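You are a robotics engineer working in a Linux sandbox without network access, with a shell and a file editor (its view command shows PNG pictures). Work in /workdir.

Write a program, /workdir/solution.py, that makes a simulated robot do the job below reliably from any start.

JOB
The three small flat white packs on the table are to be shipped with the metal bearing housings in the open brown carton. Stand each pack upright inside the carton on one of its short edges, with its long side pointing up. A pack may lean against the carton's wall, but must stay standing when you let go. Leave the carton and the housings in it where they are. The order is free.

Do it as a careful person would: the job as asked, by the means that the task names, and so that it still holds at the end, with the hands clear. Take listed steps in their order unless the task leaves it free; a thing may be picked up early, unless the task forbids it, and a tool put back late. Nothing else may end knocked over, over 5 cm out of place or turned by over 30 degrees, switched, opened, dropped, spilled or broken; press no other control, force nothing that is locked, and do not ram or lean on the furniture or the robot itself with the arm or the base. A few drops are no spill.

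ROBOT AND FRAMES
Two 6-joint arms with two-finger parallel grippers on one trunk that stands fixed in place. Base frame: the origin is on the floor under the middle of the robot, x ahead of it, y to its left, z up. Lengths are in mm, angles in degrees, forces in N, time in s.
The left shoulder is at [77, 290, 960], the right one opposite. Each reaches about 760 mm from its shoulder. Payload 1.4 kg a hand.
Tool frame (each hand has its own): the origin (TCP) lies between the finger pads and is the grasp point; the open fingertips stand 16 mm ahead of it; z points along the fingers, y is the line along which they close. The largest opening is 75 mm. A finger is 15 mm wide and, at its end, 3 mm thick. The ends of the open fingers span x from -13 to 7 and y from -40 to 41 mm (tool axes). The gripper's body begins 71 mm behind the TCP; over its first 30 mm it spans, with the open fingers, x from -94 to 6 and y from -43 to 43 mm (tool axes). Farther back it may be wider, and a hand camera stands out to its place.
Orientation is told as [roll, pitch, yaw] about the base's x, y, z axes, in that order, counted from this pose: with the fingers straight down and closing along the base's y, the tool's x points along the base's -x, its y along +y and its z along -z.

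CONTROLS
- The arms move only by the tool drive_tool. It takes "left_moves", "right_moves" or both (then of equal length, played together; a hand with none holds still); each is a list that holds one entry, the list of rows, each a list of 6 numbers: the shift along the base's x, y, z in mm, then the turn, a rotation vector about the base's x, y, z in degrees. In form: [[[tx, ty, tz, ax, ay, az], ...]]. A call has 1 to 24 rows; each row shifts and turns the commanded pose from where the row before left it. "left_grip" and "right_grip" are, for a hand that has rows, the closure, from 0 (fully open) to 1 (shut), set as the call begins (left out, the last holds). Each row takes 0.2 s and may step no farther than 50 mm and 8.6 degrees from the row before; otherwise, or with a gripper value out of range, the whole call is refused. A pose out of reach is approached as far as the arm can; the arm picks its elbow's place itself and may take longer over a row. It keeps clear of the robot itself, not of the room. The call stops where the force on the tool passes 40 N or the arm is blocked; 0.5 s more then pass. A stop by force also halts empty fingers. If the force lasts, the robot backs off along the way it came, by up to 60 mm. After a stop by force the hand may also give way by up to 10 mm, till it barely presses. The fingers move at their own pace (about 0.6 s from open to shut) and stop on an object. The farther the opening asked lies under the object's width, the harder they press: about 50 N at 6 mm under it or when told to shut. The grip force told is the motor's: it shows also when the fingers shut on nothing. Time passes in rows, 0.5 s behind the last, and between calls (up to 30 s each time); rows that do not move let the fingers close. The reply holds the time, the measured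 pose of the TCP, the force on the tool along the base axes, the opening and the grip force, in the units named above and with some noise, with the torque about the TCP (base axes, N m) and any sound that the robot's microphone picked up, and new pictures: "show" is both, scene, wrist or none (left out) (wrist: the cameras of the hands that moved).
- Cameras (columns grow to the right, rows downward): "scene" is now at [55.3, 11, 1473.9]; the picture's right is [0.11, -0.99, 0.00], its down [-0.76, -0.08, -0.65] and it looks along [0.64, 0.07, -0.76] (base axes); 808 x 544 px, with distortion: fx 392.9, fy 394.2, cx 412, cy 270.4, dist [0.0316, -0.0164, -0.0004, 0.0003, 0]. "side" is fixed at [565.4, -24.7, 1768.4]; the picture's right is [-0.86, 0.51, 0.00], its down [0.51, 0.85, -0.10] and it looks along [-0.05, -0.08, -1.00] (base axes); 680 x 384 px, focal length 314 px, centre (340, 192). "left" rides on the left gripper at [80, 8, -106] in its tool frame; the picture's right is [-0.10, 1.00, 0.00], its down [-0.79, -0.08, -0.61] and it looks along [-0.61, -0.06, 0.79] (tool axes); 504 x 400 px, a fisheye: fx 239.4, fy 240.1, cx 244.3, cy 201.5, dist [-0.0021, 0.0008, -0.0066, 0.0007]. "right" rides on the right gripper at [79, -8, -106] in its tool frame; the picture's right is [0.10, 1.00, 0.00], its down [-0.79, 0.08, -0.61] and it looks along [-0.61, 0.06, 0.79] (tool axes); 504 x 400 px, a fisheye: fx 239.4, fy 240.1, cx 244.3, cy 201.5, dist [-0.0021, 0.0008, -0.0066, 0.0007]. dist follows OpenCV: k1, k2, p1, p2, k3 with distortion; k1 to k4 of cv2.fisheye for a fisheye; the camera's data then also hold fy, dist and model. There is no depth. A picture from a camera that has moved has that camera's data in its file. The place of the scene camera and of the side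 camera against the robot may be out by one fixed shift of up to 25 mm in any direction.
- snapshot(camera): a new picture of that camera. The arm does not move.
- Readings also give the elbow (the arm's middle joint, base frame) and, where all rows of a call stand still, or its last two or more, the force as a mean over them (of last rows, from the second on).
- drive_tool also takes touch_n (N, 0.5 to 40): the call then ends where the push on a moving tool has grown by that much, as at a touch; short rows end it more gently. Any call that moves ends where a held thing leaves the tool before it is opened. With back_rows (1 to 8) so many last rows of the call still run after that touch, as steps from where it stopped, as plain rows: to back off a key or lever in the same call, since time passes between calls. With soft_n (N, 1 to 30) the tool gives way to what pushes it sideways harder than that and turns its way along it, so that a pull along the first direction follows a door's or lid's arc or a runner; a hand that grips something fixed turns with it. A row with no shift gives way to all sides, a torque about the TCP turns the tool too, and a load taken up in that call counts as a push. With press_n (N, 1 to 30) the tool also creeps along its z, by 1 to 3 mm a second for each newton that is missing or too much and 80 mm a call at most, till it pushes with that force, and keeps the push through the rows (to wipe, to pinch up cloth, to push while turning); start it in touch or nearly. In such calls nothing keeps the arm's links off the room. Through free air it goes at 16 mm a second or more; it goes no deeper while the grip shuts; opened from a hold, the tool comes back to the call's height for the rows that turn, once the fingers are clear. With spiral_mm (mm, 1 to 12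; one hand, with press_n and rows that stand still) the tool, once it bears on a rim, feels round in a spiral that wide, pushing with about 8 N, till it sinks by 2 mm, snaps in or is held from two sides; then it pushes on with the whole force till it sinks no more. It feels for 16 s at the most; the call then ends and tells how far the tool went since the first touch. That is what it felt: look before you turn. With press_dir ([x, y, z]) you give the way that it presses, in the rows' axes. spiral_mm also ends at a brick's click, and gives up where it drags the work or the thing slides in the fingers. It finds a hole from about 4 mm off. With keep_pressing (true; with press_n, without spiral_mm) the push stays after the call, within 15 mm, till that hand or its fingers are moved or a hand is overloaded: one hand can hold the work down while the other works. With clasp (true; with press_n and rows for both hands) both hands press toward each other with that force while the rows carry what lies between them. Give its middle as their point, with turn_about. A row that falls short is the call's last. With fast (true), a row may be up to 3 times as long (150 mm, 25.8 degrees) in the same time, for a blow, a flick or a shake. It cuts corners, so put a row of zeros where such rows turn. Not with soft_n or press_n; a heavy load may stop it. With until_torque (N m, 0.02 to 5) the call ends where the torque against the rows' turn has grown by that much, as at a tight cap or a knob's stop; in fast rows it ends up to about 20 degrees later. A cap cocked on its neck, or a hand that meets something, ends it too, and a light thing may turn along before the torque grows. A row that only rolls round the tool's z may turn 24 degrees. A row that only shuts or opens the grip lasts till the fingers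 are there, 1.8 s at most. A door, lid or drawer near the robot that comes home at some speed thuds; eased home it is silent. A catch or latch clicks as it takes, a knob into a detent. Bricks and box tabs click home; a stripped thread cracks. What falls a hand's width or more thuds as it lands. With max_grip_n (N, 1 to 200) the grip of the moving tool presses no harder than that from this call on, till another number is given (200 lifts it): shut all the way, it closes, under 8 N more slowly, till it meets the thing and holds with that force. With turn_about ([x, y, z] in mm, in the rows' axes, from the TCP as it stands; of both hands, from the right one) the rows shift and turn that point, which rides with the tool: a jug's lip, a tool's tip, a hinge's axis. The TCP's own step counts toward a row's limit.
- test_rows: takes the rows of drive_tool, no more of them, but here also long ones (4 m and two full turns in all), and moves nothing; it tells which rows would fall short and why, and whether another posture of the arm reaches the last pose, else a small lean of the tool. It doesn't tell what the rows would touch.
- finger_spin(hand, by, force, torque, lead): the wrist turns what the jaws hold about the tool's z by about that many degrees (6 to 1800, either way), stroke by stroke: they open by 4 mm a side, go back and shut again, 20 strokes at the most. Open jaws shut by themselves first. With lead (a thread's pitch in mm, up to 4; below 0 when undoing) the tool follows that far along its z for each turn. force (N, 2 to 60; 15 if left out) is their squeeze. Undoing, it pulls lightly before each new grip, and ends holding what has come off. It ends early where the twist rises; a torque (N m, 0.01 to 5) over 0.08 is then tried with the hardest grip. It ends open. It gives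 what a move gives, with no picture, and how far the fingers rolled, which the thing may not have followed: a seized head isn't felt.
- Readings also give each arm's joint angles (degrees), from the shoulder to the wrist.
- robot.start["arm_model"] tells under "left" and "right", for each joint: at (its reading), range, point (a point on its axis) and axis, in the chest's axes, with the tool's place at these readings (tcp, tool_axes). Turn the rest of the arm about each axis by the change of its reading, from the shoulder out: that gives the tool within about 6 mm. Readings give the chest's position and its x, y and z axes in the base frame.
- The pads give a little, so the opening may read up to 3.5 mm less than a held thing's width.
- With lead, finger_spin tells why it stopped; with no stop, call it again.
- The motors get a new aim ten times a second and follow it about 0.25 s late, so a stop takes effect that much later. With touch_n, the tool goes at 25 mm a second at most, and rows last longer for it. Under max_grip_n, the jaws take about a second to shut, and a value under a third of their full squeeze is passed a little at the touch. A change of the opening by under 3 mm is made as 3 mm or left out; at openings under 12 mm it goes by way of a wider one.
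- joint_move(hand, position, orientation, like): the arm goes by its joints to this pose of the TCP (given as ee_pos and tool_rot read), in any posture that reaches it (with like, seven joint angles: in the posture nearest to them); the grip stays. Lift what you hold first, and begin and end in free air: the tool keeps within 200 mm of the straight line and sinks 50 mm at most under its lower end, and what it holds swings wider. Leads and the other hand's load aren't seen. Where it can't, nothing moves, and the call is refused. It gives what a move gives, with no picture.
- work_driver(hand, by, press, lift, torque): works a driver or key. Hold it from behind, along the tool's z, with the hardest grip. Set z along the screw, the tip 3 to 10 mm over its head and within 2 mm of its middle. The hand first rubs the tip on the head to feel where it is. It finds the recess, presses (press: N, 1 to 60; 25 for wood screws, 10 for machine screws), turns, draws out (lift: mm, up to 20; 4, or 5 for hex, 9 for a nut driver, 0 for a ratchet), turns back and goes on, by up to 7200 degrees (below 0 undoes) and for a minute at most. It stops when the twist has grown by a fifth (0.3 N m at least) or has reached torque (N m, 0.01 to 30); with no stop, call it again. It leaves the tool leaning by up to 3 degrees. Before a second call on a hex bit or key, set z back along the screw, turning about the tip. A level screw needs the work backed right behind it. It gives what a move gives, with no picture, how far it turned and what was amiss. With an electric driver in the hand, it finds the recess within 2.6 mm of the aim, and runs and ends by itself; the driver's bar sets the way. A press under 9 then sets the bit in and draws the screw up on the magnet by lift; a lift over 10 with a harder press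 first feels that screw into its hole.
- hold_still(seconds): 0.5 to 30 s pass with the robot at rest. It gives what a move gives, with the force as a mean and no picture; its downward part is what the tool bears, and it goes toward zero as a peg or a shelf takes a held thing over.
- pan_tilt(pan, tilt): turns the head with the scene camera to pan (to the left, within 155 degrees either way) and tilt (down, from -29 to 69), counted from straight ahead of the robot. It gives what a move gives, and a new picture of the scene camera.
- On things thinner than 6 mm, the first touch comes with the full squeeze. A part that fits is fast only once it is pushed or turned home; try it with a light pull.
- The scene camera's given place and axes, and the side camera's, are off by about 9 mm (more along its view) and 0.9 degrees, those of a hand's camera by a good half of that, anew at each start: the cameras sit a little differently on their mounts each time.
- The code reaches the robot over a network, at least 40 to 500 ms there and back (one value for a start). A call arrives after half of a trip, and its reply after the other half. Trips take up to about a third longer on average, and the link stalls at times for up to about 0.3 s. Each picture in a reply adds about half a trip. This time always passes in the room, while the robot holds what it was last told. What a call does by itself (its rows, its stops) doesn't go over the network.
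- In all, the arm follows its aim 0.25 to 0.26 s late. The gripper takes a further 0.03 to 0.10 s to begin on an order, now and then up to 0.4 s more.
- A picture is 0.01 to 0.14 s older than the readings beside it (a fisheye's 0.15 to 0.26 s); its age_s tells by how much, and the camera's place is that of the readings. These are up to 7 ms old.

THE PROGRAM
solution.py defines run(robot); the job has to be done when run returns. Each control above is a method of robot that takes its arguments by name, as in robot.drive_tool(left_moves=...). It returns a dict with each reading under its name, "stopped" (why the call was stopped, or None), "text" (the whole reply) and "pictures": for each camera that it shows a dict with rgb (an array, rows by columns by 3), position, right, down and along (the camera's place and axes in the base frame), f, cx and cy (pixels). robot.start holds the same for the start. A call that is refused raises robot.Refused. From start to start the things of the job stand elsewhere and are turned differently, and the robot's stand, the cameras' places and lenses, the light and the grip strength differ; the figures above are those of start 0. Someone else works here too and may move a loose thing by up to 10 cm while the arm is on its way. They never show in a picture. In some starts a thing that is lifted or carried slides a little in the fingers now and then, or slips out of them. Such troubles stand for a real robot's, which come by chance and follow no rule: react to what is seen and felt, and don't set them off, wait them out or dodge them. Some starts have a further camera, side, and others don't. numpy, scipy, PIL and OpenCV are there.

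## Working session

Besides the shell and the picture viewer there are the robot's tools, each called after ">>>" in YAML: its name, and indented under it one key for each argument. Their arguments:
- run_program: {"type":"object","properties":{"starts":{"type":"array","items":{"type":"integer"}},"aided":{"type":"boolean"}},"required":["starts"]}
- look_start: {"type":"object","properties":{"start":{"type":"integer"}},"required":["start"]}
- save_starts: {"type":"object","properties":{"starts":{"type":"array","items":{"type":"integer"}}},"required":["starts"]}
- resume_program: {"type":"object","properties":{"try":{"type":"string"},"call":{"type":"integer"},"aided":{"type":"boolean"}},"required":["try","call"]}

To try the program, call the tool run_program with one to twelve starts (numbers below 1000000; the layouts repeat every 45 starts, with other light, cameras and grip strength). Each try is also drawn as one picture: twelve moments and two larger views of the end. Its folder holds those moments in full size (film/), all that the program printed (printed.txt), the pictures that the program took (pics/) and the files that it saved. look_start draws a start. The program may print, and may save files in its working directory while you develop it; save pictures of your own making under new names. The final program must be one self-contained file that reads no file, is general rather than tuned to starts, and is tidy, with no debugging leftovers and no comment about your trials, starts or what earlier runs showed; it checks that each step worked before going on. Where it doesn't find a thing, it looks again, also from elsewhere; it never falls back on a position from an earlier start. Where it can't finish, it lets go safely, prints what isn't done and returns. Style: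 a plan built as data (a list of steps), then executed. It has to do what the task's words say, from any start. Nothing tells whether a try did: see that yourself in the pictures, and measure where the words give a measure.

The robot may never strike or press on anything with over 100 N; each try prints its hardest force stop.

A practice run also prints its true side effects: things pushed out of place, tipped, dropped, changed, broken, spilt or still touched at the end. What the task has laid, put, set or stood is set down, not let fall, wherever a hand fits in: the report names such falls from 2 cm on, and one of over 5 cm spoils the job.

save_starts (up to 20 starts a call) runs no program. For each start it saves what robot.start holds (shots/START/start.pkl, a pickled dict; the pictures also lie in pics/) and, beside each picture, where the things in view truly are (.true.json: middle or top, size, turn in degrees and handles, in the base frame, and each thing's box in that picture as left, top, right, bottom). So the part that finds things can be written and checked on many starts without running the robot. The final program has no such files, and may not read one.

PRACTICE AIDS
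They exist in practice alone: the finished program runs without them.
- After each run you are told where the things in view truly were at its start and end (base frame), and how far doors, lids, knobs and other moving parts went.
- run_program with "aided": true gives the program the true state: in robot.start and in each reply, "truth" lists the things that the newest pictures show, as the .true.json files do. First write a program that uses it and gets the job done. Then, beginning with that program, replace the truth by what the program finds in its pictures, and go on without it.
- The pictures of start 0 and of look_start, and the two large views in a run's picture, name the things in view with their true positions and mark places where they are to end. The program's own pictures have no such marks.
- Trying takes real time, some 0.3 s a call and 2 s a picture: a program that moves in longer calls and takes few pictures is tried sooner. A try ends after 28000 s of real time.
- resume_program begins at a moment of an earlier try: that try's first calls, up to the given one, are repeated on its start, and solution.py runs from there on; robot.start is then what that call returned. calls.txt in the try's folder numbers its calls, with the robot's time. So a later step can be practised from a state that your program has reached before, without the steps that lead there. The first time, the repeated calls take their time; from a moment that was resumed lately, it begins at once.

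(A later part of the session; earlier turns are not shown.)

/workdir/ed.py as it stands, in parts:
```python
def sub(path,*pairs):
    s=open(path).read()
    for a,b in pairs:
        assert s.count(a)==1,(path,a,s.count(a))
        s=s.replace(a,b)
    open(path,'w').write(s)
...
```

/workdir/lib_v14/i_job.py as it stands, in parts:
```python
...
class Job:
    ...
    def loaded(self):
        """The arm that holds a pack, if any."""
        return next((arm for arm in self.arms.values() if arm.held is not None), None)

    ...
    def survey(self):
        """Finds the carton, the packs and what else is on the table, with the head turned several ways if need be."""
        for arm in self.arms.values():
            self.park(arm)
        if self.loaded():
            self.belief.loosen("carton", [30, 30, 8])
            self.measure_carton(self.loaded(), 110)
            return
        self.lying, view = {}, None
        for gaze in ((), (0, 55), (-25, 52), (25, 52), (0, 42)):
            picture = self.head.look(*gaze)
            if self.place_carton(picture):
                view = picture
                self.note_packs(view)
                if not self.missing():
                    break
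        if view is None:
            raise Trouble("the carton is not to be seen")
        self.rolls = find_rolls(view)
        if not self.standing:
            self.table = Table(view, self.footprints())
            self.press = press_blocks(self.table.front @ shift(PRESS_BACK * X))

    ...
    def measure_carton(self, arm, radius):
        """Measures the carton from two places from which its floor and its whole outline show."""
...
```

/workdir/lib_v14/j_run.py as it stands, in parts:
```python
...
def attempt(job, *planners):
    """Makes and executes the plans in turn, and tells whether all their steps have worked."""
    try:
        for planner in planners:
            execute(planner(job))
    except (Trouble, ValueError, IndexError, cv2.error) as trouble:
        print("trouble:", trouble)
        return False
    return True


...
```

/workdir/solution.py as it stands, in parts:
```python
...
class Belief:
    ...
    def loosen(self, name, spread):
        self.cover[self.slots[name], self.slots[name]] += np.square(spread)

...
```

```bash
cd /workdir && grep -n "loose" lib/*.py | grep -v -E "loosen|loose_things"; grep -n "def lay_down" -A36 lib/i_job.py; grep -n "def measure_carton" -A26 lib/i_job.py; grep -n "def search(" -A14 lib/i_job.py; grep -n "def travel" -A24 lib/i_job.py; grep -n "def plan_handover" -B14 -A24 lib/h_plan.py
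```

```text
lib/e_arm.py:27:        self.loose = False               # whether the held pack has to be laid down and gripped anew
lib/i_job.py:317:            arm.loose = held is None or place(inv(held) @ PAD)[0] < 3 - PACK[0] / 2
lib/i_job.py:318:            if arm.loose:
lib/i_job.py:420:        arm.loose, arm.misses = False, 0
lib/i_job.py:532:        self.stray, arm.lost, arm.held, arm.loose = None, None, held, True
lib/j_run.py:28:        if not arm.loose and (swing_of(arm.held) < 0
425:    def lay_down(self, arm, taker, number):
426-        """Lays the held pack on the table where an arm can grip it well."""
427-        plan = plan_handover(arm, taker, self.blocks(), self.table)
428-        if not plan:
429-            raise Trouble("there is no place to lay the pack down")
430-        way = lay_way(arm.held, plan.pack)
431-        self.travel(arm, way[0])
432-        arm.way_out, arm.squeeze = way[:1], SLACK_GRIP
433-        arm.glide(*way[1:], pace=0.25)
434-        if arm.settle(way[-1], 2) > 10 and place(arm.tool())[2] - place(way[-1])[2] > 18:
435-            arm.fail("cannot get the pack down to the table")
436-        arm.open_to(75)
437-        self.lying[number] = plan.pack
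438-        arm.way_out = way_to(way[-1])[2::-1]
439-        self.back_out(arm)
440-
441-    def pivot(self, arm, swing):
442-        """Turns the held pack between the pads, against the carton's outside, till it hangs as the slot needs."""
443-        for aim in (swing - 4, swing - 10, swing - 14, None):
444-            if swing_of(arm.held) < swing + 3:
445-                return
446-            if aim is None:
447-                arm.fail("cannot turn the pack between its pads")
448-            plan = plan_pivot(arm, self.carton, arm.held, aim, self.beside_carton(), self.table)
449-            if not plan:
450-                raise Trouble("there is no place to turn the pack upright")
451-            self.line_up(arm, lambda: pivot_way(self.carton, arm.held, aim, plan)[-1])
452-            way = pivot_way(self.carton, arm.held, aim, plan)
453-            self.travel(arm, way[0])
454-            arm.way_out, arm.squeeze = way[-2:], SLACK_GRIP
455-            for poses in (way[1:3], way[3:5], way[5:7]):
456-                arm.glide(*poses, pace=0.4)
457-                arm.settle(poses[-1], 3)
458-            arm.held, arm.squeeze = swung(arm.held, swing_of(arm.held) - aim), FIRM_GRIP
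459-            self.back_out(arm)
460-            self.sight_held(arm)
461-
242:    def measure_carton(self, arm, radius):
243-        """Measures the carton from two places from which its floor and its whole outline show."""
244-        points = np.vstack([vector(*np.mgrid[-95:96:19, -55:56:22].reshape(2, -1), PLATE)[::2],
245-                            box_outline(CARTON * [0.65, 0.65, 1], 1000 * Z, 30.0)[0]])
246-        seen, tried = 0, []
247-        while seen < 2 and len(tried) < 5:
248-            blocks = [carton_block(shift(25 * Z) @ self.carton), *self.press]
249-            tried.append(plan_view(arm, self.carton, carry(self.carton, points), blocks, tried))
250-            self.travel(arm, tried[-1])
251-            seen += see_carton(arm, arm.look(), 25 if seen else radius, 0.7 if seen or len(tried) > 3 else 0.8) > 0
252-        if not seen:
253-            raise Trouble(f"the {arm.hand} hand's camera does not find the carton")
254-
255-    def orient(self, arm):
256-        """Learns from the carton how far the arm is from its readings, and where the housings lie."""
257-        self.make_way(arm)
258-        arm.forget()
259-        arm.knows_tips = see_fingertips(arm)
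260-        self.measure_carton(arm, 70)
261-        arm.oriented = True
262-        if not len(self.housings):
263-            floor = carry(self.carton, vector(*np.mgrid[-95:96:19, -55:56:22].reshape(2, -1), PLATE))
264-            self.housings = find_housings(self.look_into_carton(arm, floor), self.carton)
265-
266-    def look_into_carton(self, arm, points, away_from=(), facing=Z):
267-        self.travel(arm, plan_view(arm, self.carton, points, self.blocks(), away_from, facing))
268-        return self.add_sighting(arm)
143:    def search(self):
144-        """Looks with the hands' cameras for the packs that the head has not seen, first where one was lost."""
145-        def wanted():
146-            return self.missing() > 0 and not self.loaded() and self.stray is None
147-
148-        arms = sorted(self.arms.values(), key=lambda arm: -SIDE[arm.hand] * self.carton[1, 3])
149-        places = [(arm, place(self.carton) + [x, y * SIDE[arm.hand], 0])
150-                  for x, y in ((0, 0), (-170, 90), (0, 210), (150, 90)) for arm in arms]
151-        doubted = [(self.arms["left" if pack[1, 3] > 0 else "right"], place(pack))
152-                   for pack in self.lying.values() if self.doubts(pack)]
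153-        for arm, middle in self.leads[:1] + doubted + self.leads[1:] + places:
154-            if wanted():
155-                with contextlib.suppress(Trouble):
156-                    self.search_at(arm, middle)
157-        self.tries_left["searching"] -= wanted()
63:    def travel(self, arm, goal):
64-        for _ in range(2):
65-            arm.way_out = []
66-            arm.swing(*plan_travel(arm, goal, self.blocks() + [TABLE_BLOCK], self.table))
67-            if distance(arm.tool(), goal) < 20:
68-                arm.settle(goal, within=6)
69-                return
70-            arm.anchor()
71-        arm.fail("did not get where it should", goal)
72-
73-    def back_out(self, arm):
74-        way, arm.way_out = arm.way_out, []
75-        if way:
76-            arm.glide(*way)
77-
78-    def park(self, arm):
79-        self.back_out(arm)
80-        if arm.held is None and distance(arm.tool(), HOME[arm.hand]) > 60:
81-            self.travel(arm, HOME[arm.hand])
82-
83-    def make_way(self, arm):
84-        self.park(self.arms[OTHER[arm.hand]])
85-
86-    # ---- looking
87-
92-          & (table.margin(sweep).min(0) > min(table.margin(pack), 45) - 1)]
93-    o = o.cheapest_of(o.length * 360 + o.toward)
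94-    o = grips(o, arm, lambda o: shift(drag_path(o)[-1]) @ pack, blocks, (8, 28, 36, 44))
95-    starts = [(presser, presses(presser, pack, blocks)) for presser in pressers]
96-    for target in o.cheapest_of(o.length * 360 + o.toward).in_order()[:25]:
97-        path = drag_path(target)
98-        for presser, press in starts:
99-            press = sift(press, presser, drag_way(presser, pack, path, press)[2:], (ALL, 0, blocks, 9, 14))
100-            if len(press):
101-                return types.SimpleNamespace(cost=target.cost, path=path, grip=target, arm=presser,
102-                                             press=press.cheapest())
103-    return None
104-
105-
106:def plan_handover(giver, taker, blocks, table):
107-    """A place on the table at which one arm can lay a pack down and an arm can grip it well."""
108-    def pack_of(o):
109-        return on_table(o.x, o.y, o.yaw, PACK[2] / 2)
110-
111-    o = choices(x=np.arange(280, 700, 30), y=np.arange(-600, 601, 30), yaw=np.arange(0, 360, 15))
112-    o = o[table.margin(pack_of(o)) > 60]
113-    o = o[pack_room(pack_of(o), blocks) > 25]
114-    way = lay_way(giver.held, pack_of(o))
115-    o = sift(o, giver, way + way_to(way[-1])[:2], (ALL, 75, blocks, 16, 0))
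116-    o.cost = o.cost + np.maximum(100 - table.margin(pack_of(o)), 0) / 20
117-    best = grips(o, taker, pack_of, blocks, (28, 36, 44)).cheapest()
118-    return best and types.SimpleNamespace(cost=best.cost, pack=pack_of(best))
119-
120-
121-def lay_way(held, pack):
122-    """From hovering to laying a held pack at a pose. One that hangs steeply is drawn over the table till it is flat,
123-    and one that is held by its thickness is leaned over so far that it settles flat."""
124-    if abs(held[1, 2]) > 0.5:
125-        pack = pack @ shift(17 * Z) @ turn(X, 55)
126-    rest = min(swing_of(held) - 42, 0)
127-    tool = pack @ inv(swung(held, rest))
128-    way = [put(tool, swung(held, share * rest) @ HEEL, pack @ shift([-0.6 * (1 - share) * rest, 0, sunk * rest]) @ HEEL)
129-           for share, sunk in ((0, 0), (0.25, 0.12), (0.5, 0.08), (0.75, 0.04), (1, 0))]
130-    return [shift(35 * Z) @ way[0]] + way
```

```bash
cd /workdir && for f in runs/0{4,5,6}*_start*/log.txt; do grep -A14 "does not hang" $f | grep -E "trouble|^#" | sed -E 's/^#[0-9]+ t[0-9.]+ //; s/trouble: /!/; s/the //g; s/ cost.*//' | cut -c1-34 | head -5 | tr '\n' '|' | sed "s|^|${f:5:14} |" | grep . ; done | sed 's/!pack does not hang in fingers as /HANG/' | tail -50
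```

```text
043_start148/l HANG|survey table|lay pack down for right hand left |!pack does not hang in fingers as |survey table|
043_start166/l HANG|survey table|lay pack down for right hand right|grip pack with right hand right 3|turn pack upright right -9|
043_start186/l HANG|survey table|lay pack down for left hand left l|grip pack with left hand left 3|
043_start191/l HANG|survey table|lay pack down for right hand right|grip pack with right hand right 3|turn pack upright right -11|
043_start193/l HANG|survey table|lay pack down for left hand right |grip pack with left hand left 3|!pack does not hang in fingers as |
047_start193/l HANG|!pack does not hang in fingers as |
051_start148/l HANG|survey table|lay pack down for left hand left l|grip pack with left hand left 3|turn pack upright left -40|
051_start187/l HANG|survey table|!pack slipped out of fingers|survey table|
052_start247/l HANG|survey table|lay pack down for left hand left l|grip pack with left hand left 3|turn pack upright left -9|
052_start251/l HANG|survey table|lay pack down for right hand right|grip pack with right hand right 3|turn pack upright right -19|
052_start254/l HANG|survey table|lay pack down for left hand left l|grip pack with left hand left 3|turn pack upright left -7|
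053_start235/l HANG|survey table|lay pack down for right hand right|grip pack with right hand right 3|
055_start260/l HANG|survey table|lay pack down for right hand left |grip pack with right hand right 3|turn pack upright right -9|
057_start1037/ HANG|survey table|!pack slipped out of fingers|survey table|grip pack with right hand right 2|
057_start1048/ HANG|survey table|lay pack down for right hand left |grip pack with right hand right 3|
058_start1043/ HANG|survey table|lay pack down for right hand left |grip pack with right hand right 3|turn pack upright right -9|
058_start1050/ HANG|survey table|lay pack down for left hand left l|grip pack with left hand left 3|!pack does not hang in fingers as |
059_start1061/ HANG|survey table|lay pack down for left hand left l|grip pack with left hand left 3|turn pack upright left -17|
059_start1125/ HANG|survey table|lay pack down for right hand right|grip pack with right hand right 3|turn pack upright right -41|
059_start1138/ HANG|survey table|lay pack down for left hand left l|grip pack with left hand left 3|turn pack upright left -42|
```

```bash
cd /workdir && python - <<'E'
from ed import *
sub('lib/i_job.py',('''        if self.loaded():
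            self.belief.loosen("carton", [30, 30, 8])
            self.measure_carton(self.loaded(), 110)
            return
''','''        if self.loaded():
            if not self.loaded().loose:  # a pack that hangs loose is laid down before anything else
                self.belief.loosen("carton", [30, 30, 8])
                self.measure_carton(self.loaded(), 110)
            return
'''))
E
grep -n "def confirm_slot" -A10 lib/i_job.py; grep -n "def search_lost" -A12 lib/i_job.py; ./mk.sh final; diff final_v14.py solution.py; cp solution.py final_v15.py; cp -r lib lib_v15; md5sum solution.py
```

```text
554:    def confirm_slot(self, slot):
555-        if not slots_fit(self.arms, self.carton, choices(**{name: [value] for name, value in vars(slot).items()
556-                                                             if name != "cost"}), self.standing_poses()).all():
557-            raise Trouble("a pack stands too near the place that was meant for the next one")
558-
559-    def standing_poses(self):
560-        return [standing_pose(self.carton, slot, slot.out) for slot in self.standing]
134:    def search_lost(self):
135-        """Notes where a pack was lost, and looks into the carton at once if it was over that."""
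136-        self.stray = None
137-        for arm in self.arms.values():
138-            self.back_out(arm)
139-            if arm.lost is not None:
140-                self.leads, arm.lost = [(arm, arm.lost), *self.leads[:2]], None
141-                if in_carton(self.carton, self.leads[0][1]) and not self.loaded():
142-                    self.search_at(*self.leads[0])
143-
144-    def search(self):
145-        """Looks with the hands' cameras for the packs that the head has not seen, first where one was lost."""
146-        def wanted():
2348 solution.py
1720,1721c1720,1722
<             self.belief.loosen("carton", [30, 30, 8])
<             self.measure_carton(self.loaded(), 110)
---
>             if not self.loaded().loose:  # a pack that hangs loose is laid down before anything else
>                 self.belief.loosen("carton", [30, 30, 8])
>                 self.measure_carton(self.loaded(), 110)
2b8ba2f614c048ddd1da78e1bf2e3f84  solution.py
```

>>> run_program:
  starts: [312,313,314,315,316,317,318,319,320,321,322,323]
  aided: false

```text
start 312: the program ran to its end; ended at 550 s after 337 calls; force stops 0; side effects: none; picture: runs/063_start312/film.png
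truly, at the start (base frame, mm): blister pack middle [477.0, -184.0, 758.0], turned -178.0 degrees; housing carton top [528.0, 13.0, 753.0], turned 114.0 degrees; blister pack middle [581.0, 326.0, 758.0], turned -151.0 degrees; blister pack middle [462.0, 273.0, 758.0], turned -133.0 degrees; roll of hazard tape middle [405.0, 405.0, 774.0], turned -90.0 degrees; bearing in the bearing housing middle [474.0, 58.0, 776.0], slid to 0.0 (shut 0.0, open 7.0); bearing housing middle [474.0, 58.0, 763.0], turned 113.0 degrees; bearing in the bearing housing middle [528.0, 82.0, 776.0], slid to 0.0 (shut 0.0, open 7.0); bearing housing middle [528.0, 82.0, 763.0], turned 116.0 degrees; open carton middle [528.0, 13.0, 806.0], turned 114.0 degrees; bearing in the bearing housing middle [505.0, -2.0, 776.0], slid to 0.0 (shut 0.0, open 7.0); bearing housing middle [505.0, -2.0, 763.0], turned 115.0 degrees; bearing in the bearing housing middle [552.0, 27.0, 776.0], slid to 0.0 (shut 0.0, open 7.0); bearing housing middle [552.0, 27.0, 763.0], turned 114.0 degrees; bearing in the bearing housing middle [529.0, -56.0, 776.0], slid to 0.0 (shut 0.0, open 7.0); bearing housing middle [529.0, -56.0, 763.0], turned 114.0 degrees
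truly, at the end (base frame, mm): blister pack middle [505.0, -67.0, 788.0], turned -161.0 degrees; housing carton top [528.0, 13.0, 753.0], turned 114.0 degrees; blister pack middle [468.0, 9.0, 788.0], turned -161.0 degrees; blister pack middle [505.0, 107.0, 788.0], turned -161.0 degrees; roll of hazard tape middle [405.0, 405.0, 774.0], turned -90.0 degrees
truly, parts that move: bearing in the bearing housing slides from 0 (shut) to 7 (open) mm: 0 at the start, 0 to 0 on the way, 0 at the end
look for a pack that was lost over the carton
survey the table
orient the left arm
orient the right arm
survey the table
look for hidden packs
confirm that the next place is free
grip the pack with the right hand
trouble: the pack slipped out of the fingers
look for a pack that was lost over the carton
survey the table
look for hidden packs
confirm that the next place is free
grip the pack with the right hand
turn the pack upright
stand the pack in the carton
check that the pack stands
confirm that the next place is free
grip the pack with the left hand
turn the pack upright
stand the pack in the carton
check that the pack stands
confirm that the next place is free
grip the pack with the left hand
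trouble: the left hand does not see the pack where it was
look for a pack that was lost over the carton
survey the table
look for hidden packs
confirm that the next place is free
grip the pack with the left hand
turn the pack upright
stand the pack in the carton
trouble: the left hand cannot get the pack down to the carton's floor
look for a pack that was lost over the carton
survey the table
look for hidden packs
confirm that the next place is free
turn the pack upright
stand the pack in the carton
trouble: the pack has turned in the fingers
look for a pack that was lost over the carton
survey the table
look for hidden packs
confirm that the next place is free
turn the pack upright
stand the pack in the carton
trouble: the pack does not hang in the fingers as it should
look for a pack that was lost over the carton
survey the table
look for hidden packs
confirm that the next place is free
lay the pack down for the right hand
grip the pack with the right hand
turn the pack upright
stand the pack in the carton
check that the pack stands
check that the pack stands
check that the pack stands
park the left arm
park the right arm

start 313: the program ran to its end; ended at 456 s after 264 calls; force stops 0; side effects: none; picture: runs/063_start313/film.png
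truly, at the start (base frame, mm): blister pack middle [602.0, -161.0, 758.0], turned -24.0 degrees; housing carton top [456.0, 78.0, 753.0], turned -8.0 degrees; blister pack middle [630.0, 285.0, 758.0], turned -6.0 degrees; blister pack middle [448.0, 241.0, 758.0], turned -154.0 degrees; bearing in the bearing housing middle [397.0, 114.0, 776.0], slid to 0.0 (shut 0.0, open 7.0); bearing housing middle [397.0, 114.0, 763.0], turned -8.0 degrees; bearing in the bearing housing middle [456.0, 106.0, 776.0], slid to 0.0 (shut 0.0, open 7.0); open carton middle [456.0, 78.0, 806.0], turned -8.0 degrees; bearing housing middle [456.0, 106.0, 763.0], turned -7.0 degrees; bearing in the bearing housing middle [385.0, 62.0, 776.0], slid to 0.0 (shut 0.0, open 7.0); bearing housing middle [385.0, 62.0, 763.0], turned -10.0 degrees; bearing in the bearing housing middle [523.0, 100.0, 776.0], slid to 0.0 (shut 0.0, open 7.0); bearing in the bearing housing middle [455.0, 51.0, 776.0], slid to 0.0 (shut 0.0, open 7.0); roll of hazard tape middle [466.0, 425.0, 774.0], turned -90.0 degrees; bearing housing middle [523.0, 100.0, 763.0], turned -9.0 degrees; bearing housing middle [455.0, 51.0, 763.0], turned -8.0 degrees
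truly, at the end (base frame, mm): blister pack middle [414.0, 27.0, 788.0], turned -64.0 degrees; housing carton top [456.0, 78.0, 753.0], turned -8.0 degrees; blister pack middle [401.0, 141.0, 788.0], turned -64.0 degrees; blister pack middle [474.0, 130.0, 788.0], turned 116.0 degrees; roll of hazard tape middle [466.0, 425.0, 774.0], turned -90.0 degrees; bearing in the bearing housing middle [397.0, 113.0, 776.0], slid to 0.0 (shut 0.0, open 7.0); bearing housing middle [397.0, 113.0, 763.0], turned -8.0 degrees
truly, parts that move: bearing in the bearing housing slides from 0 (shut) to 7 (open) mm: 0 at the start, 0 to 0 on the way, 0 at the end; servo press left start button slides from 0 (shut) to 5 (open) mm: -0 at the start, -0 to -0 on the way, -0 at the end
look for a pack that was lost over the carton
survey the table
orient the left arm
orient the right arm
survey the table
look for hidden packs
confirm that the next place is free
grip the pack with the right hand
trouble: the right hand does not see the pack where it was
look for a pack that was lost over the carton
survey the table
look for hidden packs
confirm that the next place is free
grip the pack with the left hand
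trouble: the pack slipped out of the fingers
look for a pack that was lost over the carton
survey the table
look for hidden packs
confirm that the next place is free
grip the pack with the left hand
turn the pack upright
stand the pack in the carton
check that the pack stands
confirm that the next place is free
trouble: a pack stands too near the place that was meant for the next one
look for a pack that was lost over the carton
survey the table
look for hidden packs
confirm that the next place is free
draw the pack nearer
grip the pack with the left hand
turn the pack upright
stand the pack in the carton
check that the pack stands
confirm that the next place is free
draw the pack nearer
grip the pack with the right hand
turn the pack upright
stand the pack in the carton
check that the pack stands
check that the pack stands
check that the pack stands
park the left arm
park the right arm

start 314: the program ran to its end; ended at 336 s after 197 calls; force stops 0; side effects: none; picture: runs/063_start314/film.png
truly, at the start (base frame, mm): blister pack middle [382.0, -135.0, 758.0], turned 109.0 degrees; housing carton top [404.0, 133.0, 753.0], turned -97.0 degrees; blister pack middle [671.0, 176.0, 758.0], turned -104.0 degrees; blister pack middle [602.0, 302.0, 758.0], turned -64.0 degrees; roll of hazard tape middle [405.0, 417.0, 774.0], turned -90.0 degrees; bearing in the bearing housing middle [388.0, 204.0, 776.0], slid to 0.0 (shut 0.0, open 7.0); bearing housing middle [388.0, 204.0, 763.0], turned -99.0 degrees; bearing in the bearing housing middle [439.0, 192.0, 776.0], slid to 0.0 (shut 0.0, open 7.0); bearing housing middle [439.0, 192.0, 763.0], turned -97.0 degrees; open carton middle [404.0, 133.0, 806.0], turned -97.0 degrees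; bearing in the bearing housing middle [377.0, 134.0, 776.0], slid to 0.0 (shut 0.0, open 7.0); bearing housing middle [377.0, 134.0, 763.0], turned -97.0 degrees; bearing in the bearing housing middle [432.0, 133.0, 776.0], slid to 0.0 (shut 0.0, open 7.0); bearing housing middle [432.0, 133.0, 763.0], turned -97.0 degrees; bearing in the bearing housing middle [368.0, 74.0, 776.0], slid to 0.0 (shut 0.0, open 7.0); bearing housing middle [368.0, 74.0, 763.0], turned -96.0 degrees
truly, at the end (base frame, mm): blister pack middle [342.0, 87.0, 788.0], turned 35.0 degrees; housing carton top [404.0, 133.0, 753.0], turned -97.0 degrees; blister pack middle [352.0, 164.0, 788.0], turned -145.0 degrees; blister pack middle [436.0, 225.0, 788.0], turned 35.0 degrees; roll of hazard tape middle [405.0, 417.0, 774.0], turned -90.0 degrees; bearing in the bearing housing middle [387.0, 204.0, 776.0], slid to 0.0 (shut 0.0, open 7.0); bearing housing middle [387.0, 204.0, 763.0], turned -98.0 degrees; bearing in the bearing housing middle [439.0, 190.0, 776.0], slid to 0.0 (shut 0.0, open 7.0); bearing housing middle [439.0, 190.0, 763.0], turned -97.0 degrees; bearing in the bearing housing middle [377.0, 134.0, 776.0], slid to 0.0 (shut 0.0, open 7.0); open carton middle [404.0, 133.0, 806.0], turned -97.0 degrees; bearing housing middle [377.0, 134.0, 763.0], turned -98.0 degrees; bearing in the bearing housing middle [432.0, 133.0, 776.0], slid to 0.0 (shut 0.0, open 7.0); bearing housing middle [432.0, 133.0, 763.0], turned -97.0 degrees
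truly, parts that move: bearing in the bearing housing slides from 0 (shut) to 7 (open) mm: 0 at the start, 0 to 0 on the way, 0 at the end
look for a pack that was lost over the carton
survey the table
orient the left arm
orient the right arm
survey the table
look for hidden packs
confirm that the next place is free
grip the pack with the left hand
turn the pack upright
stand the pack in the carton
check that the pack stands
confirm that the next place is free
grip the pack with the right hand
turn the pack upright
stand the pack in the carton
check that the pack stands
confirm that the next place is free
trouble: a pack stands too near the place that was meant for the next one
look for a pack that was lost over the carton
survey the table
look for hidden packs
confirm that the next place is free
draw the pack nearer
grip the pack with the left hand
turn the pack upright
stand the pack in the carton
check that the pack stands
check that the pack stands
check that the pack stands
park the left arm
park the right arm

start 315: the program ran to its end; ended at 379 s after 239 calls; force stops 0; side effects: none; picture: runs/063_start315/film.png
truly, at the start (base frame, mm): blister pack middle [652.0, -214.0, 758.0], turned 4.0 degrees; housing carton top [642.0, -32.0, 753.0], turned -19.0 degrees; blister pack middle [695.0, 150.0, 758.0], turned -123.0 degrees; blister pack middle [659.0, 248.0, 758.0], turned -69.0 degrees; roll of hazard tape middle [541.0, 325.0, 774.0], turned -90.0 degrees; bearing in the bearing housing middle [591.0, 15.0, 776.0], slid to 0.0 (shut 0.0, open 7.0); bearing housing middle [591.0, 15.0, 763.0], turned -19.0 degrees; bearing in the bearing housing middle [569.0, -33.0, 776.0], slid to 0.0 (shut 0.0, open 7.0); bearing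 housing middle [569.0, -33.0, 763.0], turned -21.0 degrees; bearing in the bearing housing middle [648.0, -5.0, 776.0], slid to 0.0 (shut 0.0, open 7.0); open carton middle [642.0, -32.0, 806.0], turned -19.0 degrees; bearing housing middle [648.0, -5.0, 763.0], turned -19.0 degrees; bearing in the bearing housing middle [636.0, -59.0, 776.0], slid to 0.0 (shut 0.0, open 7.0); bearing housing middle [636.0, -59.0, 763.0], turned -19.0 degrees; bearing in the bearing housing middle [712.0, -24.0, 776.0], slid to 0.0 (shut 0.0, open 7.0); bearing housing middle [712.0, -24.0, 763.0], turned -20.0 degrees
truly, at the end (base frame, mm): blister pack middle [563.0, 37.0, 788.0], turned 27.0 degrees; housing carton top [642.0, -30.0, 753.0], turned -21.0 degrees; blister pack middle [639.0, -91.0, 788.0], turned -153.0 degrees; blister pack middle [576.0, -70.0, 788.0], turned -153.0 degrees; roll of hazard tape middle [541.0, 325.0, 774.0], turned -90.0 degrees
truly, parts that move: bearing in the bearing housing slides from 0 (shut) to 7 (open) mm: 0 at the start, 0 to 0 on the way, 0 at the end
look for a pack that was lost over the carton
survey the table
orient the left arm
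orient the right arm
survey the table
look for hidden packs
confirm that the next place is free
grip the pack with the right hand
turn the pack upright
stand the pack in the carton
check that the pack stands
confirm that the next place is free
draw the pack nearer
grip the pack with the right hand
turn the pack upright
stand the pack in the carton
check that the pack stands
confirm that the next place is free
draw the pack nearer
grip the pack with the right hand
turn the pack upright
stand the pack in the carton
check that the pack stands
check that the pack stands
check that the pack stands
park the left arm
park the right arm

start 316: the program ran to its end; ended at 764 s after 419 calls; force stops 0; side effects: none; picture: runs/063_start316/film.png
truly, at the start (base frame, mm): blister pack middle [596.0, -176.0, 758.0], turned -68.0 degrees; housing carton top [520.0, -7.0, 753.0], turned 22.0 degrees; blister pack middle [643.0, 200.0, 758.0], turned -90.0 degrees; blister pack middle [549.0, 280.0, 758.0], turned 169.0 degrees; bearing in the bearing housing middle [451.0, -5.0, 776.0], slid to 0.0 (shut 0.0, open 7.0); bearing housing middle [451.0, -5.0, 763.0], turned 22.0 degrees; bearing in the bearing housing middle [506.0, 17.0, 776.0], slid to 0.0 (shut 0.0, open 7.0); roll of hazard tape middle [448.0, 375.0, 774.0], turned -90.0 degrees; open carton middle [520.0, -7.0, 806.0], turned 22.0 degrees; bearing housing middle [506.0, 17.0, 763.0], turned 22.0 degrees; bearing in the bearing housing middle [466.0, -56.0, 776.0], slid to 0.0 (shut 0.0, open 7.0); bearing housing middle [466.0, -56.0, 763.0], turned 20.0 degrees; bearing in the bearing housing middle [568.0, 45.0, 776.0], slid to 0.0 (shut 0.0, open 7.0); bearing housing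 middle [568.0, 45.0, 763.0], turned 21.0 degrees; bearing in the bearing housing middle [533.0, -31.0, 776.0], slid to 0.0 (shut 0.0, open 7.0); bearing housing middle [533.0, -31.0, 763.0], turned 22.0 degrees
truly, at the end (base frame, mm): blister pack middle [548.0, 62.0, 788.0], turned -52.0 degrees; housing carton top [521.0, -8.0, 753.0], turned 22.0 degrees; blister pack middle [462.0, 30.0, 788.0], turned -52.0 degrees; blister pack middle [514.0, -69.0, 788.0], turned 128.0 degrees; roll of hazard tape middle [454.0, 380.0, 774.0], turned -89.0 degrees
truly, parts that move: bearing in the bearing housing slides from 0 (shut) to 7 (open) mm: 0 at the start, 0 to 0 on the way, 0 at the end; servo press left start button slides from 0 (shut) to 5 (open) mm: -0 at the start, -0 to -0 on the way, -0 at the end
look for a pack that was lost over the carton
survey the table
orient the left arm
orient the right arm
survey the table
look for hidden packs
confirm that the next place is free
grip the pack with the left hand
turn the pack upright
stand the pack in the carton
trouble: the left hand cannot get the pack down to the carton's floor
look for a pack that was lost over the carton
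survey the table
look for hidden packs
confirm that the next place is free
turn the pack upright
stand the pack in the carton
trouble: the pack does not hang in the fingers as it should
look for a pack that was lost over the carton
survey the table
look for hidden packs
confirm that the next place is free
lay the pack down for the right hand
grip the pack with the right hand
turn the pack upright
trouble: the pack slipped out of the fingers
look for a pack that was lost over the carton
survey the table
look for hidden packs
confirm that the next place is free
grip the pack with the right hand
turn the pack upright
stand the pack in the carton
check that the pack stands
confirm that the next place is free
draw the pack nearer
grip the pack with the left hand
turn the pack upright
stand the pack in the carton
trouble: the pack does not hang in the fingers as it should
look for a pack that was lost over the carton
survey the table
look for hidden packs
confirm that the next place is free
lay the pack down for the right hand
grip the pack with the right hand
turn the pack upright
trouble: the pack slipped out of the fingers
look for a pack that was lost over the carton
survey the table
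look for hidden packs
pick up the fallen pack
confirm that the next place is free
lay the pack down for the right hand
grip the pack with the right hand
turn the pack upright
stand the pack in the carton
check that the pack stands
confirm that the next place is free
trouble: a pack stands too near the place that was meant for the next one
look for a pack that was lost over the carton
survey the table
look for hidden packs
confirm that the next place is free
draw the pack nearer
grip the pack with the left hand
turn the pack upright
stand the pack in the carton
check that the pack stands
check that the pack stands
check that the pack stands
park the left arm
park the right arm

start 317: the program ran to its end; ended at 311 s after 206 calls; force stops 0; side effects: none; picture: runs/063_start317/film.png
truly, at the start (base frame, mm): blister pack middle [508.0, -241.0, 758.0], turned 80.0 degrees; housing carton top [484.0, -72.0, 753.0], turned 162.0 degrees; blister pack middle [597.0, 124.0, 758.0], turned 39.0 degrees; blister pack middle [452.0, 163.0, 758.0], turned -130.0 degrees; bearing in the bearing housing middle [433.0, -26.0, 776.0], slid to 0.0 (shut 0.0, open 7.0); bearing housing middle [433.0, -26.0, 763.0], turned 163.0 degrees; roll of hazard tape middle [448.0, 325.0, 774.0], turned -90.0 degrees; bearing in the bearing housing middle [414.0, -81.0, 776.0], slid to 0.0 (shut 0.0, open 7.0); bearing housing middle [414.0, -81.0, 763.0], turned 161.0 degrees; bearing in the bearing housing middle [490.0, -45.0, 776.0], slid to 0.0 (shut 0.0, open 7.0); open carton middle [484.0, -72.0, 806.0], turned 162.0 degrees; bearing housing middle [490.0, -45.0, 763.0], turned 162.0 degrees; bearing in the bearing housing middle [479.0, -99.0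, 776.0], slid to 0.0 (shut 0.0, open 7.0); bearing housing middle [479.0, -99.0, 763.0], turned 162.0 degrees; bearing in the bearing housing middle [557.0, -70.0, 776.0], slid to 0.0 (shut 0.0, open 7.0); bearing housing middle [557.0, -70.0, 763.0], turned 160.0 degrees
truly, at the end (base frame, mm): blister pack middle [427.0, -113.0, 788.0], turned 66.0 degrees; housing carton top [484.0, -72.0, 753.0], turned 162.0 degrees; blister pack middle [464.0, -6.0, 788.0], turned 66.0 degrees; blister pack middle [501.0, -136.0, 788.0], turned -114.0 degrees; roll of hazard tape middle [448.0, 325.0, 774.0], turned -90.0 degrees
truly, parts that move: bearing in the bearing housing slides from 0 (shut) to 7 (open) mm: 0 at the start, 0 to 0 on the way, 0 at the end
look for a pack that was lost over the carton
survey the table
orient the left arm
orient the right arm
survey the table
look for hidden packs
confirm that the next place is free
grip the pack with the right hand
turn the pack upright
stand the pack in the carton
check that the pack stands
confirm that the next place is free
grip the pack with the right hand
turn the pack upright
stand the pack in the carton
check that the pack stands
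confirm that the next place is free
draw the pack nearer
grip the pack with the left hand
turn the pack upright
stand the pack in the carton
check that the pack stands
check that the pack stands
check that the pack stands
park the left arm
park the right arm

start 318: the program ran to its end; ended at 695 s after 343 calls; force stops 0; side effects: none; picture: runs/063_start318/film.png
truly, at the start (base frame, mm): blister pack middle [337.0, -198.0, 758.0], turned -23.0 degrees; housing carton top [528.0, 6.0, 753.0], turned -16.0 degrees; blister pack middle [566.0, 240.0, 758.0], turned -100.0 degrees; blister pack middle [466.0, 299.0, 758.0], turned -62.0 degrees; bearing in the bearing housing middle [455.0, 0.0, 776.0], slid to 0.0 (shut 0.0, open 7.0); bearing housing middle [455.0, 0.0, 763.0], turned -18.0 degrees; bearing in the bearing housing middle [474.0, 49.0, 776.0], slid to 0.0 (shut 0.0, open 7.0); bearing housing middle [474.0, 49.0, 763.0], turned -16.0 degrees; open carton middle [528.0, 6.0, 806.0], turned -16.0 degrees; bearing in the bearing housing middle [523.0, -21.0, 776.0], slid to 0.0 (shut 0.0, open 7.0); bearing housing middle [523.0, -21.0, 763.0], turned -16.0 degrees; bearing in the bearing housing middle [532.0, 33.0, 776.0], slid to 0.0 (shut 0.0, open 7.0); bearing housing middle [532.0, 33.0, 763.0], turned -15.0 degrees; roll of hazard tape middle [355.0, 431.0, 774.0], turned -90.0 degrees; bearing in the bearing housing middle [581.0, -38.0, 776.0], slid to 0.0 (shut 0.0, open 7.0); bearing housing middle [581.0, -38.0, 763.0], turned -14.0 degrees
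truly, at the end (base frame, mm): blister pack middle [476.0, -35.0, 788.0], turned 26.0 degrees; housing carton top [529.0, 6.0, 753.0], turned -16.0 degrees; blister pack middle [444.0, 51.0, 788.0], turned -154.0 degrees; blister pack middle [555.0, 58.0, 788.0], turned -154.0 degrees; roll of hazard tape middle [355.0, 431.0, 774.0], turned -90.0 degrees
truly, parts that move: bearing in the bearing housing slides from 0 (shut) to 7 (open) mm: 0 at the start, 0 to 0 on the way, 0 at the end
look for a pack that was lost over the carton
survey the table
orient the left arm
orient the right arm
survey the table
look for hidden packs
confirm that the next place is free
grip the pack with the left hand
turn the pack upright
stand the pack in the carton
check that the pack stands
trouble: no pack is seen standing where it was put
look for a pack that was lost over the carton
survey the table
look for hidden packs
draw the fallen pack into the open
pick up the fallen pack
confirm that the next place is free
lay the pack down for the left hand
grip the pack with the left hand
turn the pack upright
stand the pack in the carton
check that the pack stands
confirm that the next place is free
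draw the pack nearer
grip the pack with the right hand
turn the pack upright
stand the pack in the carton
check that the pack stands
confirm that the next place is free
trouble: a pack stands too near the place that was meant for the next one
look for a pack that was lost over the carton
survey the table
look for hidden packs
confirm that the next place is free
draw the pack nearer
grip the pack with the left hand
turn the pack upright
stand the pack in the carton
check that the pack stands
check that the pack stands
check that the pack stands
park the left arm
park the right arm

start 319: the program ran to its end; ended at 547 s after 288 calls; force stops 0; side effects: none; picture: runs/063_start319/film.png
truly, at the start (base frame, mm): blister pack middle [393.0, -197.0, 758.0], turned -58.0 degrees; housing carton top [356.0, 41.0, 753.0], turned -101.0 degrees; blister pack middle [586.0, 157.0, 758.0], turned -131.0 degrees; blister pack middle [469.0, 251.0, 758.0], turned -157.0 degrees; bearing in the bearing housing middle [345.0, 113.0, 776.0], slid to 0.0 (shut 0.0, open 7.0); bearing housing middle [345.0, 113.0, 763.0], turned -103.0 degrees; bearing in the bearing housing middle [395.0, 98.0, 776.0], slid to 0.0 (shut 0.0, open 7.0); bearing housing middle [395.0, 98.0, 763.0], turned -101.0 degrees; open carton middle [356.0, 41.0, 806.0], turned -101.0 degrees; bearing in the bearing housing middle [329.0, 43.0, 776.0], slid to 0.0 (shut 0.0, open 7.0); roll of hazard tape middle [371.0, 375.0, 774.0], turned -90.0 degrees; bearing in the bearing housing middle [384.0, 39.0, 776.0], slid to 0.0 (shut 0.0, open 7.0); bearing housing middle [329.0, 43.0, 763.0], turned -101.0 degrees; bearing housing middle [384.0, 39.0, 763.0], turned -101.0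 degrees; bearing in the bearing housing middle [316.0, -16.0, 776.0], slid to 0.0 (shut 0.0, open 7.0); bearing housing middle [316.0, -16.0, 763.0], turned -100.0 degrees
truly, at the end (base frame, mm): blister pack middle [290.0, -2.0, 788.0], turned -36.0 degrees; housing carton top [356.0, 41.0, 753.0], turned -101.0 degrees; blister pack middle [394.0, 130.0, 788.0], turned 144.0 degrees; blister pack middle [304.0, 68.0, 788.0], turned 144.0 degrees; roll of hazard tape middle [371.0, 377.0, 774.0], turned -90.0 degrees; bearing in the bearing housing middle [345.0, 113.0, 776.0], slid to 0.0 (shut 0.0, open 7.0); bearing housing middle [345.0, 113.0, 763.0], turned -103.0 degrees; bearing in the bearing housing middle [395.0, 95.0, 776.0], slid to 0.0 (shut 0.0, open 7.0); bearing housing middle [395.0, 95.0, 763.0], turned -101.0 degrees
truly, parts that move: bearing in the bearing housing slides from 0 (shut) to 7 (open) mm: 0 at the start, 0 to 0 on the way, 0 at the end
look for a pack that was lost over the carton
survey the table
orient the left arm
orient the right arm
survey the table
look for hidden packs
confirm that the next place is free
grip the pack with the left hand
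turn the pack upright
stand the pack in the carton
check that the pack stands
confirm that the next place is free
draw the pack nearer
grip the pack with the left hand
trouble: the left hand has no way to grip the pack
look for a pack that was lost over the carton
survey the table
look for hidden packs
confirm that the next place is free
draw the pack nearer
grip the pack with the left hand
turn the pack upright
stand the pack in the carton
check that the pack stands
confirm that the next place is free
grip the pack with the left hand
trouble: the left hand has no way to grip the pack
look for a pack that was lost over the carton
survey the table
look for hidden packs
confirm that the next place is free
draw the pack nearer
grip the pack with the left hand
turn the pack upright
trouble: the pack slipped out of the fingers
look for a pack that was lost over the carton
survey the table
look for hidden packs
confirm that the next place is free
grip the pack with the left hand
trouble: the left hand does not see the pack where it was
look for a pack that was lost over the carton
survey the table
look for hidden packs
confirm that the next place is free
draw the pack nearer
grip the pack with the left hand
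turn the pack upright
stand the pack in the carton
check that the pack stands
check that the pack stands
check that the pack stands
park the left arm
park the right arm

start 320: the program ran to its end; ended at 335 s after 203 calls; force stops 0; side effects: none; picture: runs/063_start320/film.png
truly, at the start (base frame, mm): blister pack middle [505.0, -201.0, 758.0], turned -140.0 degrees; housing carton top [453.0, 16.0, 753.0], turned 119.0 degrees; blister pack middle [583.0, 312.0, 758.0], turned 73.0 degrees; blister pack middle [437.0, 231.0, 758.0], turned 89.0 degrees; bearing in the bearing housing middle [395.0, 57.0, 776.0], slid to 0.0 (shut 0.0, open 7.0); bearing housing middle [395.0, 57.0, 763.0], turned 118.0 degrees; bearing in the bearing housing middle [447.0, 85.0, 776.0], slid to 0.0 (shut 0.0, open 7.0); bearing housing middle [447.0, 85.0, 763.0], turned 120.0 degrees; open carton middle [453.0, 16.0, 806.0], turned 119.0 degrees; bearing in the bearing housing middle [431.0, 0.0, 776.0], slid to 0.0 (shut 0.0, open 7.0); bearing in the bearing housing middle [475.0, 32.0, 776.0], slid to 0.0 (shut 0.0, open 7.0); bearing housing middle [431.0, 0.0, 763.0], turned 119.0 degrees; roll of hazard tape middle [444.0, 375.0, 774.0], turned -90.0 degrees; bearing housing middle [475.0, 32.0, 763.0], turned 119.0 degrees; bearing in the bearing housing middle [460.0, -53.0, 776.0], slid to 0.0 (shut 0.0, open 7.0); bearing housing middle [460.0, -53.0, 763.0], turned 119.0 degrees
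truly, at the end (base frame, mm): blister pack middle [412.0, -26.0, 788.0], turned -176.0 degrees; housing carton top [453.0, 16.0, 753.0], turned 119.0 degrees; blister pack middle [376.0, 37.0, 788.0], turned 4.0 degrees; blister pack middle [406.0, 103.0, 788.0], turned -176.0 degrees; roll of hazard tape middle [444.0, 375.0, 774.0], turned -90.0 degrees
truly, parts that move: bearing in the bearing housing slides from 0 (shut) to 7 (open) mm: 0 at the start, 0 to 0 on the way, 0 at the end
look for a pack that was lost over the carton
survey the table
orient the left arm
orient the right arm
survey the table
look for hidden packs
confirm that the next place is free
grip the pack with the right hand
turn the pack upright
stand the pack in the carton
check that the pack stands
confirm that the next place is free
grip the pack with the left hand
turn the pack upright
stand the pack in the carton
check that the pack stands
confirm that the next place is free
grip the pack with the left hand
turn the pack upright
stand the pack in the carton
check that the pack stands
check that the pack stands
check that the pack stands
park the left arm
park the right arm

start 321: the program ran to its end; ended at 698 s after 404 calls; force stops 0; side effects: none; picture: runs/063_start321/film.png
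truly, at the start (base frame, mm): blister pack middle [473.0, -140.0, 758.0], turned 63.0 degrees; housing carton top [642.0, 24.0, 753.0], turned 92.0 degrees; blister pack middle [659.0, 265.0, 758.0], turned -154.0 degrees; blister pack middle [510.0, 219.0, 758.0], turned 3.0 degrees; roll of hazard tape middle [478.0, 375.0, 774.0], turned -90.0 degrees; bearing in the bearing housing middle [609.0, 87.0, 776.0], slid to 0.0 (shut 0.0, open 7.0); bearing housing middle [609.0, 87.0, 763.0], turned 91.0 degrees; bearing in the bearing housing middle [615.0, 19.0, 776.0], slid to 0.0 (shut 0.0, open 7.0); bearing housing middle [615.0, 19.0, 763.0], turned 92.0 degrees; open carton middle [642.0, 24.0, 806.0], turned 92.0 degrees; bearing in the bearing housing middle [668.0, 88.0, 776.0], slid to 0.0 (shut 0.0, open 7.0); bearing housing middle [668.0, 88.0, 763.0], turned 93.0 degrees; bearing in the bearing housing middle [617.0, -40.0, 776.0], slid to 0.0 (shut 0.0, open 7.0); bearing in the bearing housing middle [669.0, 28.0, 776.0], slid to 0.0 (shut 0.0, open 7.0)
truly, at the end (base frame, mm): blister pack middle [581.0, 75.0, 788.0], turned 174.0 degrees; housing carton top [643.0, 24.0, 753.0], turned 92.0 degrees; blister pack middle [583.0, -19.0, 788.0], turned -14.0 degrees; blister pack middle [644.0, 125.0, 788.0], turned -14.0 degrees; roll of hazard tape middle [478.0, 375.0, 774.0], turned -90.0 degrees
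truly, parts that move: bearing in the bearing housing slides from 0 (shut) to 7 (open) mm: 0 at the start, 0 to 0 on the way, 0 at the end
look for a pack that was lost over the carton
survey the table
orient the left arm
orient the right arm
survey the table
look for hidden packs
confirm that the next place is free
grip the pack with the right hand
turn the pack upright
trouble: the pack slipped out of the fingers
look for a pack that was lost over the carton
survey the table
look for hidden packs
confirm that the next place is free
grip the pack with the right hand
trouble: the right hand does not see the pack where it was
look for a pack that was lost over the carton
survey the table
look for hidden packs
confirm that the next place is free
grip the pack with the left hand
turn the pack upright
stand the pack in the carton
check that the pack stands
confirm that the next place is free
grip the pack with the left hand
turn the pack upright
stand the pack in the carton
trouble: the left hand does not see the carton where it was
look for a pack that was lost over the carton
survey the table
look for hidden packs
confirm that the next place is free
turn the pack upright
stand the pack in the carton
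trouble: the left hand cannot get the pack down to the carton's floor
look for a pack that was lost over the carton
survey the table
look for hidden packs
confirm that the next place is free
turn the pack upright
stand the pack in the carton
trouble: the left hand does not see the carton where it was
look for a pack that was lost over the carton
survey the table
look for hidden packs
confirm that the next place is free
turn the pack upright
stand the pack in the carton
trouble: the pack does not hang in the fingers as it should
look for a pack that was lost over the carton
survey the table
look for hidden packs
confirm that the next place is free
lay the pack down for the right hand
grip the pack with the right hand
turn the pack upright
stand the pack in the carton
check that the pack stands
trouble: no pack is seen standing where it was put
look for a pack that was lost over the carton
survey the table
look for hidden packs
draw the fallen pack into the open
confirm that the next place is free
grip the pack with the left hand
turn the pack upright
stand the pack in the carton
check that the pack stands
check that the pack stands
check that the pack stands
park the left arm
park the right arm

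start 322: the program ran to its end; ended at 434 s after 233 calls; force stops 0; side effects: none; picture: runs/063_start322/film.png
truly, at the start (base frame, mm): blister pack middle [600.0, -212.0, 758.0], turned -3.0 degrees; housing carton top [623.0, 28.0, 753.0], turned -23.0 degrees; blister pack middle [650.0, 217.0, 758.0], turned 38.0 degrees; blister pack middle [535.0, 241.0, 758.0], turned 37.0 degrees; roll of hazard tape middle [492.0, 375.0, 774.0], turned -90.0 degrees; bearing in the bearing housing middle [575.0, 77.0, 776.0], slid to 0.0 (shut 0.0, open 7.0); bearing in the bearing housing middle [550.0, 31.0, 776.0], slid to 0.0 (shut 0.0, open 7.0); bearing housing middle [575.0, 77.0, 763.0], turned -23.0 degrees; bearing housing middle [550.0, 31.0, 763.0], turned -25.0 degrees; open carton middle [623.0, 28.0, 806.0], turned -23.0 degrees; bearing in the bearing housing middle [630.0, 55.0, 776.0], slid to 0.0 (shut 0.0, open 7.0); bearing housing middle [630.0, 55.0, 763.0], turned -22.0 degrees; bearing in the bearing housing middle [615.0, 2.0, 776.0], slid to 0.0 (shut 0.0, open 7.0); bearing housing middle [615.0, 2.0, 763.0], turned -23.0 degrees; bearing in the bearing housing middle [694.0, 32.0, 776.0], slid to 0.0 (shut 0.0, open 7.0); bearing housing middle [694.0, 32.0, 763.0], turned -24.0 degrees
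truly, at the end (base frame, mm): blister pack middle [537.0, 88.0, 788.0], turned -61.0 degrees; housing carton top [622.0, 28.0, 753.0], turned -23.0 degrees; blister pack middle [624.0, 92.0, 788.0], turned -61.0 degrees; blister pack middle [578.0, -15.0, 788.0], turned -61.0 degrees; roll of hazard tape middle [492.0, 375.0, 774.0], turned -90.0 degrees
truly, parts that move: bearing in the bearing housing slides from 0 (shut) to 7 (open) mm: 0 at the start, 0 to 0 on the way, 0 at the end; servo press left start button slides from 0 (shut) to 5 (open) mm: -0 at the start, -0 to -0 on the way, -0 at the end
look for a pack that was lost over the carton
survey the table
orient the left arm
orient the right arm
survey the table
look for hidden packs
confirm that the next place is free
grip the pack with the left hand
turn the pack upright
stand the pack in the carton
check that the pack stands
confirm that the next place is free
draw the pack nearer
grip the pack with the left hand
turn the pack upright
stand the pack in the carton
check that the pack stands
confirm that the next place is free
draw the pack nearer
grip the pack with the left hand
turn the pack upright
stand the pack in the carton
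check that the pack stands
check that the pack stands
check that the pack stands
park the left arm
park the right arm

start 323: the program ran to its end; ended at 412 s after 228 calls; force stops 0; side effects: none; picture: runs/063_start323/film.png
truly, at the start (base frame, mm): blister pack middle [473.0, -223.0, 758.0], turned -61.0 degrees; housing carton top [466.0, -30.0, 753.0], turned -18.0 degrees; blister pack middle [643.0, 218.0, 758.0], turned 25.0 degrees; blister pack middle [481.0, 139.0, 758.0], turned 178.0 degrees; bearing in the bearing housing middle [393.0, -32.0, 776.0], slid to 0.0 (shut 0.0, open 7.0); bearing in the bearing housing middle [460.0, -57.0, 776.0], slid to 0.0 (shut 0.0, open 7.0); bearing housing middle [393.0, -32.0, 763.0], turned -20.0 degrees; open carton middle [466.0, -30.0, 806.0], turned -18.0 degrees; bearing housing middle [460.0, -57.0, 763.0], turned -18.0 degrees; bearing in the bearing housing middle [517.0, -77.0, 776.0], slid to 0.0 (shut 0.0, open 7.0); bearing in the bearing housing middle [414.0, 16.0, 776.0], slid to 0.0 (shut 0.0, open 7.0); bearing housing middle [517.0, -77.0, 763.0], turned -17.0 degrees; bearing in the bearing housing middle [471.0, -3.0, 776.0], slid to 0.0 (shut 0.0, open 7.0); bearing housing middle [414.0, 16.0, 763.0], turned -18.0 degrees; bearing housing middle [471.0, -3.0, 763.0], turned -18.0 degrees; bearing in the bearing housing middle [536.0, -21.0, 776.0], slid to 0.0 (shut 0.0, open 7.0)
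truly, at the end (base frame, mm): blister pack middle [408.0, -72.0, 788.0], turned -49.0 degrees; housing carton top [466.0, -30.0, 753.0], turned -18.0 degrees; blister pack middle [382.0, 20.0, 788.0], turned -49.0 degrees; blister pack middle [495.0, 21.0, 788.0], turned 131.0 degrees; roll of hazard tape middle [485.0, 325.0, 774.0], turned -90.0 degrees
truly, parts that move: bearing in the bearing housing slides from 0 (shut) to 7 (open) mm: 0 at the start, 0 to 0 on the way, 0 at the end
look for a pack that was lost over the carton
survey the table
orient the left arm
orient the right arm
survey the table
look for hidden packs
confirm that the next place is free
grip the pack with the right hand
trouble: the right hand does not see the pack where it was
look for a pack that was lost over the carton
survey the table
look for hidden packs
confirm that the next place is free
grip the pack with the left hand
turn the pack upright
stand the pack in the carton
check that the pack stands
confirm that the next place is free
trouble: a pack stands too near the place that was meant for the next one
look for a pack that was lost over the carton
survey the table
look for hidden packs
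confirm that the next place is free
grip the pack with the left hand
turn the pack upright
stand the pack in the carton
check that the pack stands
confirm that the next place is free
draw the pack nearer
grip the pack with the right hand
turn the pack upright
stand the pack in the carton
check that the pack stands
check that the pack stands
check that the pack stands
park the left arm
park the right arm
```

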